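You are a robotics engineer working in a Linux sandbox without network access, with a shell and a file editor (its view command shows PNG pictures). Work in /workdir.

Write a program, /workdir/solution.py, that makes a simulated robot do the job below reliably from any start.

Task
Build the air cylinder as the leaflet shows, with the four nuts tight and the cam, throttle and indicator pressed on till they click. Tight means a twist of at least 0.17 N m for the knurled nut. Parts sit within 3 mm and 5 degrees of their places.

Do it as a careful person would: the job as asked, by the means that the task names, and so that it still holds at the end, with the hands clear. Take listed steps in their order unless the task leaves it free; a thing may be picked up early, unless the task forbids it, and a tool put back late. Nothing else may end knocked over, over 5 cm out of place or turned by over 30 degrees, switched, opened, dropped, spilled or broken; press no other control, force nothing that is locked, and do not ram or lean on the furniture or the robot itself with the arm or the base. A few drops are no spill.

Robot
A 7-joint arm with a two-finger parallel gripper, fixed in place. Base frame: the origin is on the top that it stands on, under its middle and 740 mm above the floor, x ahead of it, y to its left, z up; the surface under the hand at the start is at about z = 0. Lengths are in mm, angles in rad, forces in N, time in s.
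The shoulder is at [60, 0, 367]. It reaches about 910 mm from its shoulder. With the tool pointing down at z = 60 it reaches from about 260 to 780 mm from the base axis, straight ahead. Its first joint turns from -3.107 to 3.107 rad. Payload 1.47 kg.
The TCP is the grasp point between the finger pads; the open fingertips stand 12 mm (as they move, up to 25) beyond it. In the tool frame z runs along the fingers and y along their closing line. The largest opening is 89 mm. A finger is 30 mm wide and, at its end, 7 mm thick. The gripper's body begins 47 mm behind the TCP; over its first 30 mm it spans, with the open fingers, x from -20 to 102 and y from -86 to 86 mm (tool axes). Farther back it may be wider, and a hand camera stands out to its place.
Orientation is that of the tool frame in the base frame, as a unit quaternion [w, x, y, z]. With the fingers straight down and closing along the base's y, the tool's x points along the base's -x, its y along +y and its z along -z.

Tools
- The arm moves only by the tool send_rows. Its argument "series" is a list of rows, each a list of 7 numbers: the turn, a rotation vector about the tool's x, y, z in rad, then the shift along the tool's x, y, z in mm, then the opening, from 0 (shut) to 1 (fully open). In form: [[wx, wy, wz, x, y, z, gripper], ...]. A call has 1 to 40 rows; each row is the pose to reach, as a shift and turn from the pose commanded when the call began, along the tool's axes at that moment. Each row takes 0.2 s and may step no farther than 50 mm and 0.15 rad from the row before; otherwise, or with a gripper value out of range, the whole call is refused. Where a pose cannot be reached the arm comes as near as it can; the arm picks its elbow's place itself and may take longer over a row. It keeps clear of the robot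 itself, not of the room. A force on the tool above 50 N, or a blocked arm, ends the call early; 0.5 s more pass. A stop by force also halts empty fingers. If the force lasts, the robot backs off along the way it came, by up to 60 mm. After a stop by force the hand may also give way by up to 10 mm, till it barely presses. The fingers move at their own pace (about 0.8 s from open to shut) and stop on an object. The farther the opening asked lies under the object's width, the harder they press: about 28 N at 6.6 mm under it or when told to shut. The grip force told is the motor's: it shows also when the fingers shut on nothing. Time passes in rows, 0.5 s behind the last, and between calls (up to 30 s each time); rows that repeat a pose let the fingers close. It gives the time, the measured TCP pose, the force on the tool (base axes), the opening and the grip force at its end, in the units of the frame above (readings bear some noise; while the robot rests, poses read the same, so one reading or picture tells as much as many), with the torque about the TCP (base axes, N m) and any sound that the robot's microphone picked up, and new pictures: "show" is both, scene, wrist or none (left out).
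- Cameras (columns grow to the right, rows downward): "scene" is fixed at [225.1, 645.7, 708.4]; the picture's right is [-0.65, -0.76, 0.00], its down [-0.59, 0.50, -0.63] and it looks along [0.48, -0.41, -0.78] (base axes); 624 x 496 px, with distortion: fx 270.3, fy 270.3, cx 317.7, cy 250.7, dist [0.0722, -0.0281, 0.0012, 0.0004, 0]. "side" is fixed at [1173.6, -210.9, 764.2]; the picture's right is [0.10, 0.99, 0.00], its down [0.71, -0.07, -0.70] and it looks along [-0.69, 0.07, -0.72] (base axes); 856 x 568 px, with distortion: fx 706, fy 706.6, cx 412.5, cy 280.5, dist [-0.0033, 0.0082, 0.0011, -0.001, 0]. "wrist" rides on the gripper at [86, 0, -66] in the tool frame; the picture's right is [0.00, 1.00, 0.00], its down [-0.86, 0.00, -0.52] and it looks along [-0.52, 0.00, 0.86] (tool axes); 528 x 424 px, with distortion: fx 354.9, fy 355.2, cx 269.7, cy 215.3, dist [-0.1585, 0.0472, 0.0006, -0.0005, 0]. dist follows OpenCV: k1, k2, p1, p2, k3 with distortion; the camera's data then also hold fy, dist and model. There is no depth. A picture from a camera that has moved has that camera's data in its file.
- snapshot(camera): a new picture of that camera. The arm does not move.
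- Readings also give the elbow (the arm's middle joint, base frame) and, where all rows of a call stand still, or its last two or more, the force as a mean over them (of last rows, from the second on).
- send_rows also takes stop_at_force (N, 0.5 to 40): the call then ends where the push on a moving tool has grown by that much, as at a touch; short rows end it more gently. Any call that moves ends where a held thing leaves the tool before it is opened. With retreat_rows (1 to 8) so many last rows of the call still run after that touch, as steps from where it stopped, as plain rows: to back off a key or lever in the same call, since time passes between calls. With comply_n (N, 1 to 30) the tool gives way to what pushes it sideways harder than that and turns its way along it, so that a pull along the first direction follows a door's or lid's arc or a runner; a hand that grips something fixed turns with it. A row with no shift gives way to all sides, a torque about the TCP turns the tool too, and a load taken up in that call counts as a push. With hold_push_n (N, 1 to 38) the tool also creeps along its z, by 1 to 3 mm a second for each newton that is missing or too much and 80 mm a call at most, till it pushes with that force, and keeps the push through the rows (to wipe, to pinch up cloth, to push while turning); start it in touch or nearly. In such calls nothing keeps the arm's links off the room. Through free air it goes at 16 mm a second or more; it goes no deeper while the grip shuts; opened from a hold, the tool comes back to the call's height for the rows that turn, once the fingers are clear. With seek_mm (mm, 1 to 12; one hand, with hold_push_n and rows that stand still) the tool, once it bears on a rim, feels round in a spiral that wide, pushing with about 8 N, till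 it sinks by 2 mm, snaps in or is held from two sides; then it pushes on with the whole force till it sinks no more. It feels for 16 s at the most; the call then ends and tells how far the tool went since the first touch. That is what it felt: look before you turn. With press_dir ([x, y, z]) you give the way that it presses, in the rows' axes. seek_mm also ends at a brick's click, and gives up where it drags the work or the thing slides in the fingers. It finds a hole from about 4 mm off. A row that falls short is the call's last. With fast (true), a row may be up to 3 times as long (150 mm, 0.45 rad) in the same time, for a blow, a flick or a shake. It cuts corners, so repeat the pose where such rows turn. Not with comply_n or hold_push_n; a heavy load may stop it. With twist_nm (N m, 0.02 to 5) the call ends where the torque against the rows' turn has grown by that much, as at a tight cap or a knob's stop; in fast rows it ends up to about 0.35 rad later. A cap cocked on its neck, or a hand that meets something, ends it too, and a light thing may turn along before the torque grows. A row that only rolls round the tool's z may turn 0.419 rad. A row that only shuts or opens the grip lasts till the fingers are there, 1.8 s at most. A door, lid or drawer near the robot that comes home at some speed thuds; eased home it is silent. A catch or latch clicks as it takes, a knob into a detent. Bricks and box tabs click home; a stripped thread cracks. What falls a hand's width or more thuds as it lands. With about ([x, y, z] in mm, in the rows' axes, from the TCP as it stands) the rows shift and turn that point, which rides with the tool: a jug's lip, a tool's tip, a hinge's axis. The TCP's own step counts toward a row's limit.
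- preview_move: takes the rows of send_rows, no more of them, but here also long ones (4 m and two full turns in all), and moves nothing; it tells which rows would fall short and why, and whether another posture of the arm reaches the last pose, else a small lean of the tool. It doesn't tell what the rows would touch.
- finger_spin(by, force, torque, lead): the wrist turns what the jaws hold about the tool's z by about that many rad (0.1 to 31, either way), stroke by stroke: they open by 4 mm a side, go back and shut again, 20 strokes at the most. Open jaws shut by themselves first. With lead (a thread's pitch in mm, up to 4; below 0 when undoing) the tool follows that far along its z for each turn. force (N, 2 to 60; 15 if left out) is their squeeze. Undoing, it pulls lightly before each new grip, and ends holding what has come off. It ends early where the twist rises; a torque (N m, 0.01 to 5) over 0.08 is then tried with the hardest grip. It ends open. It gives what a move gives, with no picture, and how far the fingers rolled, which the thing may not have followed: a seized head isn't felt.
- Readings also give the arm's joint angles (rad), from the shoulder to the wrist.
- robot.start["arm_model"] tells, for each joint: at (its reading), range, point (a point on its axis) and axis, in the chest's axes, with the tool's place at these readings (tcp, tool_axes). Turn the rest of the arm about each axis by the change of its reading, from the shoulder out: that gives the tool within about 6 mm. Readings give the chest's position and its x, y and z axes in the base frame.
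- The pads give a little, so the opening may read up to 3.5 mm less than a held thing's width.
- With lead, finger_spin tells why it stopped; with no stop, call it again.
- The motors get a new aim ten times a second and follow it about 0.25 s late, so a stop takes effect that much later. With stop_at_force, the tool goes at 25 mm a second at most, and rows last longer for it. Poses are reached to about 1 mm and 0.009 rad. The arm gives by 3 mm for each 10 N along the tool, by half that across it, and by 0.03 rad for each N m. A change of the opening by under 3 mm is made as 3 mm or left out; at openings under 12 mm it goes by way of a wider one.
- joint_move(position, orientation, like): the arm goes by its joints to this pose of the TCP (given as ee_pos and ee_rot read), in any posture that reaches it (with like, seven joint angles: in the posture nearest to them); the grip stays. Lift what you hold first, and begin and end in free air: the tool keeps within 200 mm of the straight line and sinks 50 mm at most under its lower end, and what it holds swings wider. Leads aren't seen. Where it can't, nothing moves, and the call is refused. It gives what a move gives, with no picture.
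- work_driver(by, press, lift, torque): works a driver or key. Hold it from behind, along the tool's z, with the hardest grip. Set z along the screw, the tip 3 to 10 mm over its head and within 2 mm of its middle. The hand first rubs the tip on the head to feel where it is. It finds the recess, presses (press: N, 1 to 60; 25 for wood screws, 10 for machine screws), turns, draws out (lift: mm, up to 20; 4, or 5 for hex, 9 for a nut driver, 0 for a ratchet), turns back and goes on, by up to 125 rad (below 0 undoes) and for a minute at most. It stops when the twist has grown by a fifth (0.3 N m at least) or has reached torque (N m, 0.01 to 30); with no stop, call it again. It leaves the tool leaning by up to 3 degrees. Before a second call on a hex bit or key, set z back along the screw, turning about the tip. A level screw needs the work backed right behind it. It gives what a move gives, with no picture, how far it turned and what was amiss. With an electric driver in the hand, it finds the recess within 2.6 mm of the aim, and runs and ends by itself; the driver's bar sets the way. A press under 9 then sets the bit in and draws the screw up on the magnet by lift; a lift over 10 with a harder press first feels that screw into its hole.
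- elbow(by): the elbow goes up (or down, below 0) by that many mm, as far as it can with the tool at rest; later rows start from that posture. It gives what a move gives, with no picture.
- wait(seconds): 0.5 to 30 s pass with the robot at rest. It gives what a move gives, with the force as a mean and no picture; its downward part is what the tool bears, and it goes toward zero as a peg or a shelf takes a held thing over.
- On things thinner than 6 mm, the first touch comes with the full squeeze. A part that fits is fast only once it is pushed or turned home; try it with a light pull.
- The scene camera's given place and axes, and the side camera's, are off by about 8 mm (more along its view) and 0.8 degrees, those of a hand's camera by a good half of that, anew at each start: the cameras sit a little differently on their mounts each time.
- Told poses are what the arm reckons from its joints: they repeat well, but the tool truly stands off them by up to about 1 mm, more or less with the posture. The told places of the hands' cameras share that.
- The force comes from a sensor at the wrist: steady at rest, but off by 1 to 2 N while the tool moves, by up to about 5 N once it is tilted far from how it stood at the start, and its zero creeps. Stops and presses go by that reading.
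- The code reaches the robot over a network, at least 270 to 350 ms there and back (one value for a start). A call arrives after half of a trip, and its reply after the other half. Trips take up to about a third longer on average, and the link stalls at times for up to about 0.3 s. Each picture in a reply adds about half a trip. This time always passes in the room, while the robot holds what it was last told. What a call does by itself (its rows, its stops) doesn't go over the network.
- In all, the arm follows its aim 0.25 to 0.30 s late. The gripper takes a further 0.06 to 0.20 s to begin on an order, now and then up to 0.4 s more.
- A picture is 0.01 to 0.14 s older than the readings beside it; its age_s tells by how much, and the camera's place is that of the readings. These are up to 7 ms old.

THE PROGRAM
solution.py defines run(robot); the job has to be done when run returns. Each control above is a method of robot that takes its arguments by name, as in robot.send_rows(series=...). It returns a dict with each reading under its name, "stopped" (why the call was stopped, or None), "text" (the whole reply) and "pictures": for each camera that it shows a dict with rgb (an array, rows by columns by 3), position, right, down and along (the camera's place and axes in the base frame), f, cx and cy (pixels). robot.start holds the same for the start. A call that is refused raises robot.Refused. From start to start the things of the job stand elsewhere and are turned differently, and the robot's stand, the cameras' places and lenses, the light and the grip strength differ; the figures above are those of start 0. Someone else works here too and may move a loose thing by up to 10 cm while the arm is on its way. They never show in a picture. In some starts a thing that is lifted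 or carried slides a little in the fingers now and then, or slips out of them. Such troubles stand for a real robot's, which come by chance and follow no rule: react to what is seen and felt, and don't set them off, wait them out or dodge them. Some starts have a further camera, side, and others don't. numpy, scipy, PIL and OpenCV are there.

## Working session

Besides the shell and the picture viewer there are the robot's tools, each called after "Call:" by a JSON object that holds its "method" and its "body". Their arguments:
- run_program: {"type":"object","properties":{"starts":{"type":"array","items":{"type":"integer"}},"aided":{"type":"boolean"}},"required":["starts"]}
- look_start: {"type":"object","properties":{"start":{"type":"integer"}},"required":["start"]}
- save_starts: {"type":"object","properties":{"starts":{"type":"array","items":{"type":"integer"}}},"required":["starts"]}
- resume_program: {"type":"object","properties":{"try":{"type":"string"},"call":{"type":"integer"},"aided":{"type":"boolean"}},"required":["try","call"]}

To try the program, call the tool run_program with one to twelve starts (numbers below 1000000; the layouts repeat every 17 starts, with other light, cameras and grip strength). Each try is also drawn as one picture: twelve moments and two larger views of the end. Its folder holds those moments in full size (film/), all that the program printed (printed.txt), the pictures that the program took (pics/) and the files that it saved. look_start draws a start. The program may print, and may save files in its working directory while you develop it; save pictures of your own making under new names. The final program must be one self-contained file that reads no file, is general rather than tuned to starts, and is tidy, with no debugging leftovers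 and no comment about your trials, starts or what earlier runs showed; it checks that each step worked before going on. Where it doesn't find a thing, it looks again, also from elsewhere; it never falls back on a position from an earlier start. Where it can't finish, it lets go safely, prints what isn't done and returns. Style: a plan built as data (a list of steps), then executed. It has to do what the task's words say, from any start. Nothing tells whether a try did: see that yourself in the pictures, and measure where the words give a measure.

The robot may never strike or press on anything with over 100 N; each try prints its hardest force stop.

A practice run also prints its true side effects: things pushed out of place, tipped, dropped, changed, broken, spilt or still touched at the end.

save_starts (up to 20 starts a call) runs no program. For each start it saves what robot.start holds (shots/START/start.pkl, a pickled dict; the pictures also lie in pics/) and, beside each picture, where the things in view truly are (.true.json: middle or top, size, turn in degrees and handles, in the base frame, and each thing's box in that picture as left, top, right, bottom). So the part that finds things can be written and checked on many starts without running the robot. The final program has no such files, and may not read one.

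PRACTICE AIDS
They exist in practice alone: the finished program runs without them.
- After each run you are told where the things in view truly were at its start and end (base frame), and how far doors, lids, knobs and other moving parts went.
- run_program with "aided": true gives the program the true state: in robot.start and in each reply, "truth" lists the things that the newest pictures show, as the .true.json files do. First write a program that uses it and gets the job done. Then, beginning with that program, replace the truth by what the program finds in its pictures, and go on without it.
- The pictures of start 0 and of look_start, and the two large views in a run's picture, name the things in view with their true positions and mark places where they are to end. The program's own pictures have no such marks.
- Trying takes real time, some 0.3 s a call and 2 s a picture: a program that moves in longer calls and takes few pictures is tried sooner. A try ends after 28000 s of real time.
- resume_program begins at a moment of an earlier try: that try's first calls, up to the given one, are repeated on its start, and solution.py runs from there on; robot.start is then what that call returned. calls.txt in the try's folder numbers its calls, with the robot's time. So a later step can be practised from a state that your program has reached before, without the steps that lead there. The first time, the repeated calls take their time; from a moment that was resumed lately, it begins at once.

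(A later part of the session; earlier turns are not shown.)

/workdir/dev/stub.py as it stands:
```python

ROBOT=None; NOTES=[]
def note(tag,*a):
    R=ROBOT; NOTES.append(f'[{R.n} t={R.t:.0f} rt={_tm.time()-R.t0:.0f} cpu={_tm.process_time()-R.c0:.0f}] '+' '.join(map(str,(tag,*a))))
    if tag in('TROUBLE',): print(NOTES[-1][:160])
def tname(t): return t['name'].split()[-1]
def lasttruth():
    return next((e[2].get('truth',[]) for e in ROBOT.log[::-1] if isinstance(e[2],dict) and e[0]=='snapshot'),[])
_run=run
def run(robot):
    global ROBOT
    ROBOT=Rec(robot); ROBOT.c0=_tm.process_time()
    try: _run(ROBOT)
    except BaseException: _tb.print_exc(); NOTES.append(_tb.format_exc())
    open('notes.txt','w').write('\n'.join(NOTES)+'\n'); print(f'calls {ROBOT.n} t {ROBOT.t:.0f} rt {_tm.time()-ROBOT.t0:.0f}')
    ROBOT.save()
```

Call:
{"method": "run_program", "body": {"starts": [292,293,294,295,296,297,298,299,300,301,302,303]}}

```text
start 292: the program ran to its end; ended at 1289 s after 508 calls; force stops 0; side effects: none; picture: runs/032_start292/film.png
truly, at the start (base frame, mm): cylinder base middle [321.0, -223.0, 63.0], turned 158.0 degrees; cylinder barrel middle [486.0, -72.0, 35.0], turned 53.0 degrees; piston middle [553.0, -436.0, 64.0], turned -69.0 degrees; stop sleeve middle [602.0, -397.0, 10.0], turned 4.0 degrees; return spring middle [456.0, -273.0, 22.0], turned 143.0 degrees; front cap middle [674.0, -328.0, 18.0], turned 17.0 degrees; guide bush middle [508.0, -251.0, 12.0], turned -154.0 degrees; knurled nut middle [626.0, -198.0, 9.0], turned 26.0 degrees; knurled nut middle [298.0, -72.0, 9.0], turned -40.0 degrees; knurled nut middle [532.0, -123.0, 9.0], turned -6.0 degrees; knurled nut middle [431.0, -12.0,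 9.0], turned 65.0 degrees; trip cam middle [148.0, -138.0, 12.0], turned -153.0 degrees; air throttle middle [241.0, 29.0, 9.0], turned 129.0 degrees; pressure indicator middle [381.0, -87.0, 8.0], turned 43.0 degrees; leaflet middle [144.0, -395.0, 133.0], turned 134.0 degrees; fitting holder middle [187.0, -95.0, 9.0], turned 135.0 degrees
truly, at the end (base frame, mm): cylinder base middle [321.0, -222.0, 63.0], turned 158.0 degrees; cylinder barrel middle [315.0, -237.0, 65.0], turned 41.0 degrees; piston middle [316.0, -237.0, 99.0], turned -49.0 degrees; stop sleeve middle [315.0, -237.0, 61.0], turned 4.0 degrees; return spring middle [315.0, -236.0, 73.0], turned 156.0 degrees; front cap middle [315.0, -237.0, 112.0], turned -22.0 degrees; guide bush middle [315.0, -237.0, 128.0], turned -146.0 degrees; knurled nut middle [352.0, -221.0, 122.0], turned -9.0 degrees; knurled nut middle [332.0, -273.0, 122.0], turned -67.0 degrees; knurled nut middle [300.0, -200.0, 122.0], turned -53.0 degrees; knurled nut middle [279.0, -252.0, 122.0], turned 13.0 degrees; trip cam middle [316.0, -237.0, 165.0], turned -118.0 degrees; air throttle middle [359.0, -187.0, 56.0], turned 80.0 degrees; pressure indicator middle [318.0, -171.0, 53.0], turned 59.0 degrees; leaflet middle [144.0, -395.0, 133.0], turned 134.0 degrees; fitting holder middle [187.0, -95.0, 9.0], turned 135.0 degrees
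The air cylinder is built.

start 293: the program ran to its end; ended at 1444 s after 564 calls; force stops 0; side effects: none; picture: runs/032_start293/film.png
truly, at the start (base frame, mm): cylinder base middle [385.0, -284.0, 63.0], turned -130.0 degrees; cylinder barrel middle [563.0, -327.0, 35.0], turned 155.0 degrees; piston middle [549.0, -638.0, 64.0], turned -68.0 degrees; stop sleeve middle [608.0, -587.0, 10.0], turned 171.0 degrees; return spring middle [209.0, -353.0, 22.0], turned 102.0 degrees; front cap middle [642.0, -492.0, 18.0], turned 3.0 degrees; guide bush middle [297.0, -427.0, 12.0], turned -119.0 degrees; knurled nut middle [292.0, -211.0, 9.0], turned -139.0 degrees; knurled nut middle [395.0, -148.0, 9.0], turned -79.0 degrees; knurled nut middle [479.0, -354.0, 9.0], turned 128.0 degrees; knurled nut middle [200.0, -130.0, 9.0], turned 171.0 degrees; trip cam middle [314.0, -153.0, 12.0], turned 128.0 degrees; air throttle middle [252.0, -65.0, 9.0], turned 83.0 degrees; pressure indicator middle [349.0, -38.0, 8.0], turned 174.0 degrees; fitting holder middle [152.0, -201.0, 9.0], turned 135.0 degrees
truly, at the end (base frame, mm): cylinder base middle [383.0, -284.0, 63.0], turned -130.0 degrees; cylinder barrel middle [395.0, -294.0, 65.0], turned 147.0 degrees; piston middle [395.0, -294.0, 99.0], turned -56.0 degrees; stop sleeve middle [396.0, -294.0, 61.0], turned 160.0 degrees; return spring middle [395.0, -296.0, 73.0], turned 121.0 degrees; front cap middle [395.0, -294.0, 112.0], turned -41.0 degrees; guide bush middle [395.0, -294.0, 128.0], turned -100.0 degrees; knurled nut middle [355.0, -297.0, 122.0], turned -135.0 degrees; knurled nut middle [398.0, -334.0, 122.0], turned -126.0 degrees; knurled nut middle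 [434.0, -291.0, 122.0], turned 100.0 degrees; knurled nut middle [391.0, -255.0, 122.0], turned 143.0 degrees; trip cam middle [395.0, -294.0, 165.0], turned 119.0 degrees; air throttle middle [362.0, -237.0, 56.0], turned 79.0 degrees; pressure indicator middle [333.0, -271.0, 53.0], turned -132.0 degrees; fitting holder middle [152.0, -201.0, 9.0], turned 135.0 degrees; leaflet middle [122.0, -542.0, 133.0], turned 142.0 degrees
The air cylinder is built.

start 294: the program ran to its end; ended at 1277 s after 530 calls; force stops 0; side effects: none; picture: runs/032_start294/film.png
truly, at the start (base frame, mm): cylinder base middle [427.0, -256.0, 63.0], turned 59.0 degrees; cylinder barrel middle [740.0, -285.0, 35.0], turned 150.0 degrees; piston middle [513.0, -432.0, 64.0], turned -30.0 degrees; stop sleeve middle [442.0, -418.0, 10.0], turned -43.0 degrees; return spring middle [263.0, -315.0, 22.0], turned -167.0 degrees; front cap middle [584.0, -325.0, 18.0], turned 71.0 degrees; guide bush middle [330.0, -173.0, 12.0], turned -53.0 degrees; knurled nut middle [228.0, 8.0, 9.0], turned -65.0 degrees; knurled nut middle [382.0, -99.0, 9.0], turned -127.0 degrees; knurled nut middle [409.0, 2.0, 9.0], turned 123.0 degrees; knurled nut middle [552.0, -124.0, 9.0], turned -78.0 degrees; trip cam middle [519.0, -174.0, 12.0], turned -167.0 degrees; air throttle middle [348.0, -38.0, 9.0], turned -82.0 degrees; pressure indicator middle [162.0, 18.0, 8.0], turned 136.0 degrees; fitting holder middle [187.0, -95.0, 9.0], turned 135.0 degrees; leaflet middle [164.0, -440.0, 133.0], turned 132.0 degrees
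truly, at the end (base frame, mm): cylinder base middle [424.0, -256.0, 63.0], turned 56.0 degrees; cylinder barrel middle [412.0, -248.0, 65.0], turned 139.0 degrees; piston middle [412.0, -248.0, 99.0], turned -21.0 degrees; stop sleeve middle [413.0, -248.0, 61.0], turned -45.0 degrees; return spring middle [413.0, -249.0, 73.0], turned -136.0 degrees; front cap middle [412.0, -248.0, 112.0], turned 56.0 degrees; guide bush middle [412.0, -248.0, 128.0], turned -106.0 degrees; knurled nut middle [420.0, -287.0, 122.0], turned -130.0 degrees; knurled nut middle [373.0, -256.0, 122.0], turned -167.0 degrees; knurled nut middle [404.0, -209.0, 122.0], turned 71.0 degrees; knurled nut middle [451.0, -240.0, 122.0], turned -142.0 degrees; trip cam middle [412.0, -248.0, 165.0], turned 179.0 degrees; air throttle middle [451.0, -301.0, 56.0], turned 22.0 degrees; pressure indicator middle [476.0, -264.0, 53.0], turned 39.0 degrees; leaflet middle [164.0, -440.0, 133.0], turned 132.0 degrees; fitting holder middle [187.0, -95.0, 9.0], turned 135.0 degrees
Trying 'screw on: nut' again: the nut slipped out.
The air cylinder is built.

start 295: the program ran to its end; ended at 1248 s after 502 calls; force stops 0; side effects: none; picture: runs/032_start295/film.png
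truly, at the start (base frame, mm): cylinder base middle [483.0, 248.0, 63.0], turned -6.0 degrees; cylinder barrel middle [736.0, 109.0, 35.0], turned -53.0 degrees; piston middle [641.0, 211.0, 64.0], turned -49.0 degrees; stop sleeve middle [636.0, -38.0, 10.0], turned -152.0 degrees; return spring middle [826.0, 294.0, 22.0], turned -164.0 degrees; front cap middle [798.0, 11.0, 18.0], turned -20.0 degrees; guide bush middle [604.0, 329.0, 12.0], turned -104.0 degrees; knurled nut middle [637.0, 155.0, 9.0], turned 172.0 degrees; knurled nut middle [382.0, 131.0, 9.0], turned 121.0 degrees; knurled nut middle [365.0, 62.0, 9.0], turned 160.0 degrees; knurled nut middle [462.0, 119.0, 9.0], turned -36.0 degrees; trip cam middle [396.0, 8.0, 12.0], turned -116.0 degrees; air throttle middle [220.0, 245.0, 9.0], turned -82.0 degrees; pressure indicator middle [314.0, 275.0, 8.0], turned -82.0 degrees; leaflet middle [419.0, -196.0, 133.0], turned -179.0 degrees; fitting holder middle [250.0, 65.0, 9.0], turned 180.0 degrees
truly, at the end (base frame, mm): cylinder base middle [483.0, 248.0, 63.0], turned -5.0 degrees; cylinder barrel middle [484.0, 262.0, 65.0], turned -67.0 degrees; piston middle [484.0, 262.0, 99.0], turned -74.0 degrees; stop sleeve middle [484.0, 263.0, 61.0], turned -138.0 degrees; return spring middle [485.0, 262.0, 73.0], turned 166.0 degrees; front cap middle [483.0, 262.0, 112.0], turned -5.0 degrees; guide bush middle [484.0, 262.0, 128.0], turned -150.0 degrees; knurled nut middle [514.0, 288.0, 122.0], turned 119.0 degrees; knurled nut middle [509.0, 232.0, 122.0], turned 51.0 degrees; knurled nut middle [453.0, 237.0, 122.0], turned 115.0 degrees; knurled nut middle [458.0, 293.0, 122.0], turned -82.0 degrees; trip cam middle [484.0,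 262.0, 165.0], turned -118.0 degrees; air throttle middle [456.0, 203.0, 56.0], turned -50.0 degrees; pressure indicator middle [500.0, 199.0, 53.0], turned -51.0 degrees; fitting holder middle [250.0, 65.0, 9.0], turned 180.0 degrees; leaflet middle [419.0, -196.0, 133.0], turned -179.0 degrees
The air cylinder is built.

start 296: the program ran to its end; ended at 1333 s after 521 calls; force stops 0; side effects: none; picture: runs/032_start296/film.png
truly, at the start (base frame, mm): cylinder base middle [367.0, -292.0, 63.0], turned 135.0 degrees; cylinder barrel middle [437.0, -371.0, 35.0], turned 53.0 degrees; piston middle [505.0, -332.0, 64.0], turned 54.0 degrees; stop sleeve middle [363.0, -133.0, 10.0], turned 149.0 degrees; return spring middle [211.0, -329.0, 22.0], turned 172.0 degrees; front cap middle [692.0, -533.0, 18.0], turned 157.0 degrees; guide bush middle [452.0, -436.0, 12.0], turned -91.0 degrees; knurled nut middle [535.0, -230.0, 9.0], turned -53.0 degrees; knurled nut middle [443.0, -149.0, 9.0], turned -7.0 degrees; knurled nut middle [201.0, -144.0, 9.0], turned -2.0 degrees; knurled nut middle [353.0, -38.0, 9.0], turned -168.0 degrees; trip cam middle [217.0, -15.0, 12.0], turned 176.0 degrees; air throttle middle [300.0, -172.0, 9.0], turned -31.0 degrees; pressure indicator middle [318.0, -102.0, 8.0], turned 63.0 degrees; leaflet middle [188.0, -594.0, 133.0], turned 140.0 degrees; fitting holder middle [152.0, -201.0, 9.0], turned 135.0 degrees
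truly, at the end (base frame, mm): cylinder base middle [365.0, -291.0, 63.0], turned 134.0 degrees; cylinder barrel middle [354.0, -302.0, 65.0], turned 52.0 degrees; piston middle [354.0, -302.0, 99.0], turned 45.0 degrees; stop sleeve middle [354.0, -302.0, 61.0], turned 132.0 degrees; return spring middle [354.0, -303.0, 73.0], turned -170.0 degrees; front cap middle [354.0, -302.0, 112.0], turned 134.0 degrees; guide bush middle [354.0, -302.0, 128.0], turned -82.0 degrees; knurled nut middle [355.0, -262.0, 122.0], turned -104.0 degrees; knurled nut middle [354.0, -341.0, 122.0], turned -61.0 degrees; knurled nut middle [315.0, -301.0, 122.0], turned -35.0 degrees; knurled nut middle [394.0, -302.0, 122.0], turned 125.0 degrees; trip cam middle [354.0, -302.0, 165.0], turned 137.0 degrees; air throttle middle [414.0, -274.0, 56.0], turned 81.0 degrees; pressure indicator middle [383.0, -243.0, 53.0], turned 59.0 degrees; fitting holder middle [152.0, -201.0, 9.0], turned 135.0 degrees; leaflet middle [188.0, -594.0, 133.0], turned 140.0 degrees
The air cylinder is built.

start 297: the program ran to its end; ended at 1336 s after 541 calls; force stops 0; side effects: none; picture: runs/032_start297/film.png
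truly, at the start (base frame, mm): cylinder base middle [472.0, 34.0, 63.0], turned 176.0 degrees; cylinder barrel middle [777.0, -19.0, 35.0], turned 66.0 degrees; piston middle [645.0, 170.0, 64.0], turned 124.0 degrees; stop sleeve middle [745.0, -107.0, 10.0], turned 0.0 degrees; return spring middle [542.0, -85.0, 22.0], turned -154.0 degrees; front cap middle [842.0, 169.0, 18.0], turned -93.0 degrees; guide bush middle [594.0, 79.0, 12.0], turned 74.0 degrees; knurled nut middle [516.0, 226.0, 9.0], turned 23.0 degrees; knurled nut middle [370.0, 18.0, 9.0], turned -151.0 degrees; knurled nut middle [459.0, 160.0, 9.0], turned 7.0 degrees; knurled nut middle [583.0, 36.0, 9.0], turned 34.0 degrees; trip cam middle [296.0, 182.0, 12.0], turned 138.0 degrees; air throttle middle [240.0, 205.0, 9.0], turned -158.0 degrees; pressure indicator middle [354.0, -72.0, 8.0], turned 137.0 degrees; fitting holder middle [250.0, -35.0, 9.0], turned 180.0 degrees; leaflet middle [334.0, -247.0, 133.0], turned -176.0 degrees
truly, at the end (base frame, mm): cylinder base middle [471.0, 34.0, 63.0], turned 175.0 degrees; cylinder barrel middle [470.0, 18.0, 65.0], turned 62.0 degrees; piston middle [470.0, 18.0, 99.0], turned 102.0 degrees; stop sleeve middle [470.0, 18.0, 61.0], turned -4.0 degrees; return spring middle [470.0, 18.0, 73.0], turned -145.0 degrees; front cap middle [470.0, 18.0, 112.0], turned -95.0 degrees; guide bush middle [470.0, 18.0, 128.0], turned 62.0 degrees; knurled nut middle [500.0, 44.0, 122.0], turned -37.0 degrees; knurled nut middle [440.0, -7.0, 122.0], turned 179.0 degrees; knurled nut middle [444.0, 49.0, 122.0], turned -72.0 degrees; knurled nut middle [495.0, -12.0, 122.0], turned -17.0 degrees; trip cam middle [470.0, 18.0, 165.0], turned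 100.0 degrees; air throttle middle [497.0, 79.0, 56.0], turned 171.0 degrees; pressure indicator middle [453.0, 82.0, 53.0], turned 115.0 degrees; leaflet middle [334.0, -247.0, 133.0], turned -176.0 degrees; fitting holder middle [250.0, -35.0, 9.0], turned 180.0 degrees
The air cylinder is built.

start 298: the program ran to its end; ended at 1673 s after 668 calls; force stops 0; side effects: none; picture: runs/032_start298/film.png
truly, at the start (base frame, mm): cylinder base middle [536.0, -134.0, 63.0], turned 111.0 degrees; cylinder barrel middle [799.0, -368.0, 35.0], turned -81.0 degrees; piston middle [507.0, -382.0, 64.0], turned -151.0 degrees; stop sleeve middle [685.0, -214.0, 10.0], turned -27.0 degrees; return spring middle [571.0, -272.0, 22.0], turned -28.0 degrees; front cap middle [790.0, -241.0, 18.0], turned -42.0 degrees; guide bush middle [613.0, -328.0, 12.0], turned -43.0 degrees; knurled nut middle [407.0, 5.0, 9.0], turned 154.0 degrees; knurled nut middle [460.0, -17.0, 9.0], turned -77.0 degrees; knurled nut middle [365.0, 97.0, 9.0], turned -133.0 degrees; knurled nut middle [343.0, 166.0, 9.0], turned -113.0 degrees; trip cam middle [531.0, 41.0, 12.0], turned -118.0 degrees; air throttle middle [370.0, -168.0, 9.0], turned -133.0 degrees; pressure indicator middle [467.0, -313.0, 8.0], turned 134.0 degrees; fitting holder middle [293.0, -60.0, 9.0], turned 135.0 degrees; leaflet middle [223.0, -363.0, 133.0], turned 129.0 degrees
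truly, at the end (base frame, mm): cylinder base middle [535.0, -136.0, 63.0], turned 110.0 degrees; cylinder barrel middle [521.0, -142.0, 65.0], turned -93.0 degrees; piston middle [521.0, -142.0, 99.0], turned -83.0 degrees; stop sleeve middle [522.0, -143.0, 61.0], turned 17.0 degrees; return spring middle [523.0, -141.0, 73.0], turned 19.0 degrees; front cap middle [521.0, -142.0, 112.0], turned 19.0 degrees; guide bush middle [521.0, -142.0, 128.0], turned 13.0 degrees; knurled nut middle [538.0, -106.0, 122.0], turned 127.0 degrees; knurled nut middle [504.0, -177.0, 122.0], turned -84.0 degrees; knurled nut middle [485.0, -124.0, 122.0], turned 177.0 degrees; knurled nut middle [557.0, -158.0, 122.0], turned -156.0 degrees; trip cam middle [521.0, -142.0, 165.0], turned -99.0 degrees; air throttle middle [587.0, -141.0, 56.0], turned 39.0 degrees; pressure indicator middle [572.0, -100.0, 53.0], turned 28.0 degrees; fitting holder middle [293.0, -60.0, 9.0], turned 135.0 degrees; leaflet middle [223.0, -363.0, 133.0], turned 129.0 degrees
Trying 'set in: cap' again: the cap slipped out.
Trying 'screw on: nut' again: the nut slipped out.
The air cylinder is built.

start 299: the program ran to its end; ended at 1472 s after 590 calls; force stops 0; side effects: none; picture: runs/032_start299/film.png
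truly, at the start (base frame, mm): cylinder base middle [332.0, -304.0, 63.0], turned -83.0 degrees; cylinder barrel middle [624.0, -479.0, 35.0], turned 108.0 degrees; piston middle [477.0, -439.0, 64.0], turned 14.0 degrees; stop sleeve middle [505.0, -495.0, 10.0], turned 58.0 degrees; return spring middle [587.0, -277.0, 22.0], turned -48.0 degrees; front cap middle [718.0, -406.0, 18.0], turned -110.0 degrees; guide bush middle [623.0, -571.0, 12.0], turned -14.0 degrees; knurled nut middle [274.0, -160.0, 9.0], turned -128.0 degrees; knurled nut middle [294.0, -99.0, 9.0], turned 118.0 degrees; knurled nut middle [351.0, -2.0, 9.0], turned -102.0 degrees; knurled nut middle [248.0, 11.0, 9.0], turned 84.0 degrees; trip cam middle [370.0, -144.0, 12.0], turned -158.0 degrees; air throttle middle [456.0, -240.0, 9.0], turned 144.0 degrees; pressure indicator middle [168.0, -234.0, 8.0], turned 81.0 degrees; leaflet middle [148.0, -464.0, 133.0], turned 135.0 degrees
truly, at the end (base frame, mm): cylinder base middle [332.0, -305.0, 63.0], turned -83.0 degrees; cylinder barrel middle [347.0, -303.0, 65.0], turned 63.0 degrees; piston middle [347.0, -304.0, 99.0], turned -23.0 degrees; stop sleeve middle [347.0, -304.0, 61.0], turned 29.0 degrees; return spring middle [347.0, -304.0, 73.0], turned -97.0 degrees; front cap middle [346.0, -303.0, 112.0], turned -173.0 degrees; guide bush middle [347.0, -304.0, 128.0], turned -29.0 degrees; knurled nut middle [372.0, -273.0, 122.0], turned 149.0 degrees; knurled nut middle [322.0, -335.0, 122.0], turned 19.0 degrees; knurled nut middle [378.0, -328.0, 122.0], turned 140.0 degrees; knurled nut middle [316.0, -279.0, 122.0], turned -32.0 degrees; trip cam middle [347.0, -304.0, 165.0], turned 145.0 degrees; air throttle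 middle [283.0, -289.0, 56.0], turned -147.0 degrees; pressure indicator middle [288.0, -333.0, 53.0], turned 162.0 degrees; leaflet middle [148.0, -464.0, 133.0], turned 135.0 degrees; fitting holder middle [187.0, -166.0, 9.0], turned 135.0 degrees
Trying 'set in: bush' again: the arm did not get there: it fell short.
The air cylinder is built.

start 300: the program ran to its end; ended at 796 s after 402 calls; force stops 0; side effects: none; picture: runs/032_start300/film.png
truly, at the start (base frame, mm): cylinder base middle [612.0, 263.0, 63.0], turned 15.0 degrees; cylinder barrel middle [430.0, 352.0, 35.0], turned -56.0 degrees; piston middle [799.0, 51.0, 64.0], turned 176.0 degrees; stop sleeve middle [734.0, 400.0, 10.0], turned -141.0 degrees; return spring middle [667.0, 47.0, 22.0], turned 100.0 degrees; front cap middle [797.0, 294.0, 18.0], turned 15.0 degrees; guide bush middle [503.0, 114.0, 12.0], turned -27.0 degrees; knurled nut middle [434.0, 418.0, 9.0], turned -166.0 degrees; knurled nut middle [448.0, 231.0, 9.0], turned 38.0 degrees; knurled nut middle [191.0, 367.0, 9.0], turned 89.0 degrees; knurled nut middle [171.0, 187.0, 9.0], turned 134.0 degrees; trip cam middle [137.0, 251.0, 12.0], turned -47.0 degrees; air throttle middle [396.0, 228.0, 9.0], turned -85.0 degrees; pressure indicator middle [300.0, 392.0, 8.0], turned -73.0 degrees; fitting holder middle [250.0, 165.0, 9.0], turned 180.0 degrees; leaflet middle [377.0, -84.0, 133.0], turned 179.0 degrees
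truly, at the end (base frame, mm): cylinder base middle [612.0, 263.0, 63.0], turned 15.0 degrees; cylinder barrel middle [430.0, 352.0, 35.0], turned -56.0 degrees; piston middle [799.0, 51.0, 64.0], turned 176.0 degrees; stop sleeve middle [734.0, 400.0, 10.0], turned -141.0 degrees; return spring middle [667.0, 47.0, 22.0], turned 100.0 degrees; front cap middle [797.0, 294.0, 18.0], turned 15.0 degrees; guide bush middle [503.0, 114.0, 12.0], turned -27.0 degrees; knurled nut middle [434.0, 418.0, 9.0], turned -166.0 degrees; knurled nut middle [448.0, 231.0, 9.0], turned 38.0 degrees; knurled nut middle [191.0, 367.0, 9.0], turned 89.0 degrees; knurled nut middle [171.0, 187.0, 9.0], turned 134.0 degrees; trip cam middle [137.0, 251.0, 12.0], turned -47.0 degrees; air throttle middle [396.0, 228.0, 9.0], turned -85.0 degrees; pressure indicator middle [300.0, 392.0, 8.0], turned -73.0 degrees
Trying 'survey: table' again: the base and the leaflet are not to be seen.
Trying 'survey: table' again: the base and the leaflet are not to be seen.
Trying 'survey: table' again: the base and the leaflet are not to be seen.
Trying 'survey: table' again: the base and the leaflet are not to be seen.
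Trying 'survey: table' again: the base and the leaflet are not to be seen.
Trying 'survey: table' again: the base and the leaflet are not to be seen.
Trying 'survey: table' again: the base and the leaflet are not to be seen.
Gave up on 'survey: table': the base and the leaflet are not to be seen.
Not done: survey: table; set in: barrel; set in: piston; set in: sleeve; set in: spring; set in: cap; screw on: nut; screw on: nut; screw on: nut; screw on: nut; tighten: nuts; set in: bush; press on: cam; press on: throttle; press on: indicator; stand back: cylinder

start 301: the program ran to its end; ended at 629 s after 223 calls; force stops 0; side effects: none; picture: runs/032_start301/film.png
truly, at the start (base frame, mm): cylinder base middle [405.0, -158.0, 63.0], turned -108.0 degrees; cylinder barrel middle [596.0, -143.0, 35.0], turned -56.0 degrees; piston middle [716.0, -440.0, 64.0], turned 129.0 degrees; stop sleeve middle [497.0, -337.0, 10.0], turned -116.0 degrees; return spring middle [814.0, -355.0, 22.0], turned -56.0 degrees; front cap middle [632.0, -338.0, 18.0], turned 168.0 degrees; guide bush middle [458.0, 65.0, 12.0], turned 28.0 degrees; knurled nut middle [573.0, -218.0, 9.0], turned 27.0 degrees; knurled nut middle [386.0, 9.0, 9.0], turned 157.0 degrees; knurled nut middle [272.0, 207.0, 9.0], turned -147.0 degrees; knurled nut middle [544.0, 25.0, 9.0], turned -114.0 degrees; trip cam middle [296.0, 50.0, 12.0], turned 33.0 degrees; air throttle middle [507.0, -18.0, 9.0], turned -88.0 degrees; pressure indicator middle [412.0, 111.0, 8.0], turned 39.0 degrees
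truly, at the end (base frame, mm): cylinder base middle [405.0, -158.0, 63.0], turned -108.0 degrees; cylinder barrel middle [420.0, -163.0, 65.0], turned -61.0 degrees; piston middle [420.0, -164.0, 99.0], turned -19.0 degrees; stop sleeve middle [420.0, -163.0, 61.0], turned -87.0 degrees; return spring middle [872.0, -417.0, 22.0], turned -52.0 degrees; front cap middle [632.0, -338.0, 18.0], turned 168.0 degrees; guide bush middle [458.0, 65.0, 12.0], turned 28.0 degrees; knurled nut middle [573.0, -220.0, 10.0], turned 3.0 degrees; knurled nut middle [386.0, 9.0, 9.0], turned 157.0 degrees; knurled nut middle [272.0, 207.0, 9.0], turned -147.0 degrees; knurled nut middle [544.0, 25.0, 9.0], turned -114.0 degrees; trip cam middle [296.0, 50.0, 12.0], turned 33.0 degrees; air throttle middle [507.0, -18.0, 9.0], turned -88.0 degrees; pressure indicator middle [412.0, 111.0, 8.0], turned 39.0 degrees
Trying 'set in: piston' again: the piston slipped out.
Trying 'set in: spring' again: there is no way to take the spring.
Trying 'set in: spring' again: there is no way to take the spring.
Trying 'set in: spring' again: there is no way to take the spring.
Trying 'set in: spring' again: there is no way to take the spring.
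Trying 'set in: spring' again: there is no way to take the spring.
Trying 'set in: spring' again: there is no way to take the spring.
Trying 'set in: spring' again: there is no way to take the spring.
Gave up on 'set in: spring': there is no way to take the spring.
Not done: set in: spring; set in: cap; screw on: nut; screw on: nut; screw on: nut; screw on: nut; tighten: nuts; set in: bush; press on: cam; press on: throttle; press on: indicator; stand back: cylinder

start 302: the program ran to its end; ended at 1296 s after 518 calls; force stops 0; side effects: none; picture: runs/032_start302/film.png
truly, at the start (base frame, mm): cylinder base middle [420.0, -308.0, 63.0], turned -64.0 degrees; cylinder barrel middle [562.0, -266.0, 35.0], turned -62.0 degrees; piston middle [488.0, -481.0, 64.0], turned 76.0 degrees; stop sleeve middle [258.0, -210.0, 10.0], turned -120.0 degrees; return spring middle [247.0, -321.0, 22.0], turned -148.0 degrees; front cap middle [642.0, -328.0, 18.0], turned -3.0 degrees; guide bush middle [333.0, -411.0, 12.0], turned -12.0 degrees; knurled nut middle [459.0, -158.0, 9.0], turned -33.0 degrees; knurled nut middle [522.0, -139.0, 9.0], turned 157.0 degrees; knurled nut middle [335.0, -182.0, 9.0], turned 23.0 degrees; knurled nut middle [343.0, -10.0, 9.0], turned -52.0 degrees; trip cam middle [334.0, -82.0, 12.0], turned 26.0 degrees; air throttle middle [377.0, -140.0, 9.0], turned -105.0 degrees; pressure indicator middle [412.0, -49.0, 8.0], turned -178.0 degrees; fitting holder middle [187.0, -166.0, 9.0], turned 135.0 degrees; leaflet middle [207.0, -513.0, 133.0], turned 138.0 degrees
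truly, at the end (base frame, mm): cylinder base middle [419.0, -306.0, 63.0], turned -63.0 degrees; cylinder barrel middle [433.0, -299.0, 65.0], turned -97.0 degrees; piston middle [432.0, -299.0, 99.0], turned 61.0 degrees; stop sleeve middle [432.0, -299.0, 61.0], turned -132.0 degrees; return spring middle [433.0, -299.0, 73.0], turned -143.0 degrees; front cap middle [432.0, -299.0, 112.0], turned -63.0 degrees; guide bush middle [432.0, -299.0, 128.0], turned -22.0 degrees; knurled nut middle [445.0, -262.0, 122.0], turned -98.0 degrees; knurled nut middle [471.0, -312.0, 122.0], turned 80.0 degrees; knurled nut middle [421.0, -337.0, 122.0], turned -66.0 degrees; knurled nut middle [395.0, -287.0, 122.0], turned -142.0 degrees; trip cam middle [432.0, -299.0, 165.0], turned -19.0 degrees; air throttle middle [368.0, -307.0, 56.0], turned -178.0 degrees; pressure indicator middle [387.0, -347.0, 53.0], turned 122.0 degrees; leaflet middle [207.0, -513.0, 133.0], turned 138.0 degrees; fitting holder middle [187.0, -166.0, 9.0], turned 135.0 degrees
The air cylinder is built.

start 303: the program ran to its end; ended at 1400 s after 561 calls; force stops 0; side effects: none; picture: runs/032_start303/film.png
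truly, at the start (base frame, mm): cylinder base middle [538.0, 158.0, 63.0], turned -173.0 degrees; cylinder barrel middle [631.0, 305.0, 35.0], turned -65.0 degrees; piston middle [908.0, 207.0, 64.0], turned -17.0 degrees; stop sleeve middle [666.0, 124.0, 10.0], turned 28.0 degrees; return spring middle [774.0, 7.0, 22.0], turned -22.0 degrees; front cap middle [726.0, 233.0, 18.0], turned -96.0 degrees; guide bush middle [795.0, -55.0, 12.0], turned -24.0 degrees; knurled nut middle [199.0, 152.0, 9.0], turned -141.0 degrees; knurled nut middle [403.0, 136.0, 9.0], turned 105.0 degrees; knurled nut middle [335.0, 213.0, 9.0], turned -40.0 degrees; knurled nut middle [346.0, 319.0, 9.0], turned 62.0 degrees; trip cam middle [313.0, 124.0, 12.0], turned -156.0 degrees; air throttle middle [417.0, 202.0, 9.0], turned -147.0 degrees; pressure indicator middle [183.0, 231.0, 8.0], turned -167.0 degrees; fitting holder middle [250.0, 65.0, 9.0], turned 180.0 degrees
truly, at the end (base frame, mm): cylinder base middle [536.0, 156.0, 63.0], turned -176.0 degrees; cylinder barrel middle [537.0, 141.0, 65.0], turned -88.0 degrees; piston middle [538.0, 141.0, 99.0], turned -55.0 degrees; stop sleeve middle [538.0, 141.0, 61.0], turned 20.0 degrees; return spring middle [539.0, 141.0, 73.0], turned -13.0 degrees; front cap middle [537.0, 141.0, 112.0], turned -86.0 degrees; guide bush middle [538.0, 141.0, 128.0], turned -18.0 degrees; knurled nut middle [563.0, 171.0, 122.0], turned 147.0 degrees; knurled nut middle [567.0, 115.0, 122.0], turned 25.0 degrees; knurled nut middle [507.0, 167.0, 122.0], turned -123.0 degrees; knurled nut middle [511.0, 111.0, 122.0], turned -15.0 degrees; trip cam middle [538.0, 141.0, 165.0], turned -177.0 degrees; air throttle middle [555.0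, 204.0, 56.0], turned 121.0 degrees; pressure indicator middle [511.0, 201.0, 53.0], turned 152.0 degrees; leaflet middle [395.0, -141.0, 133.0], turned 165.0 degrees; fitting holder middle [250.0, 65.0, 9.0], turned 180.0 degrees
The air cylinder is built.
```

```bash
cd /workdir; cp solution.py /tmp/final_032.py; cp -r src /tmp/src_032; ls src; wc -l src/*; cat mk.sh; ls runs/032_start300 runs/032_start300/pics | head -80; cat dev/pm.py
```

```text
p1_geom.py
p2_shape.py
p3_view.py
p4_find.py
p5_arm.py
p6_plan.py
p7_look.py
p8_job.py
  117 src/p1_geom.py
  178 src/p2_shape.py
  182 src/p3_view.py
  283 src/p4_find.py
  153 src/p5_arm.py
  356 src/p6_plan.py
  264 src/p7_look.py
  415 src/p8_job.py
 1948 total
#!/bin/sh
# dev build: sources + recorder + extras;   "final": sources without DEV lines
if [ "$1" = final ]; then cat src/p[1-8]*.py | grep -v '# DEV$' > /tmp/sol.py
else cat src/p[1-8]*.py dev/h_rec.py dev/stub.py "$@" > /tmp/sol.py; fi
cp /tmp/sol.py solution.py; python -c "import solution"
runs/032_start300:
calls.txt
film
film.png
pics
printed.txt
solution.py

runs/032_start300/pics:
000_scene.json
000_scene.png
000_side.json
000_side.png
000_wrist.json
000_wrist.png
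008_wrist.json
008_wrist.png
010_wrist.json
010_wrist.png
013_wrist.json
013_wrist.png
015_wrist.json
015_wrist.png
018_wrist.json
018_wrist.png
020_wrist.json
020_wrist.png
023_wrist.json
023_wrist.png
028_wrist.json
028_wrist.png
030_wrist.json
030_wrist.png
033_wrist.json
033_wrist.png
035_wrist.json
035_wrist.png
038_wrist.json
038_wrist.png
040_wrist.json
040_wrist.png
043_wrist.json
043_wrist.png
048_wrist.json
048_wrist.png
050_wrist.json
050_wrist.png
053_wrist.json
053_wrist.png
055_wrist.json
055_wrist.png
058_wrist.json
058_wrist.png
060_wrist.json
060_wrist.png
063_wrist.json
063_wrist.png
074_wrist.json
074_wrist.png
076_wrist.json
076_wrist.png
078_wrist.json
078_wrist.png
081_wrist.json
081_wrist.png
083_wrist.json
083_wrist.png
085_wrist.json
085_wrist.png
088_wrist.json
088_wrist.png
092_wrist.json
092_wrist.png
094_wrist.json
094_wrist.png
096_wrist.json
096_wrist.png
099_wrist.json
099_wrist.png
101_wrist.json
import sys,glob,cv2,numpy as np
run=glob.glob(f'/workdir/runs/{sys.argv[1]}*')[0]; ks=sys.argv[2].split(','); cols=int(sys.argv[3]); sc=float(sys.argv[4])
ims=[]
for k in ks:
    im=cv2.imread(f'{run}/pics/{int(k):03d}_wrist.png'); im=cv2.resize(im,None,fx=sc,fy=sc,interpolation=cv2.INTER_AREA)
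    cv2.putText(im,k,(5,18),0,0.6,(0,255,255),2); ims.append(im)
while len(ims)%cols: ims.append(ims[0]*0)
cv2.imwrite('/workdir/v/m.png',np.vstack([np.hstack(ims[i:i+cols]) for i in range(0,len(ims),cols)]))
```

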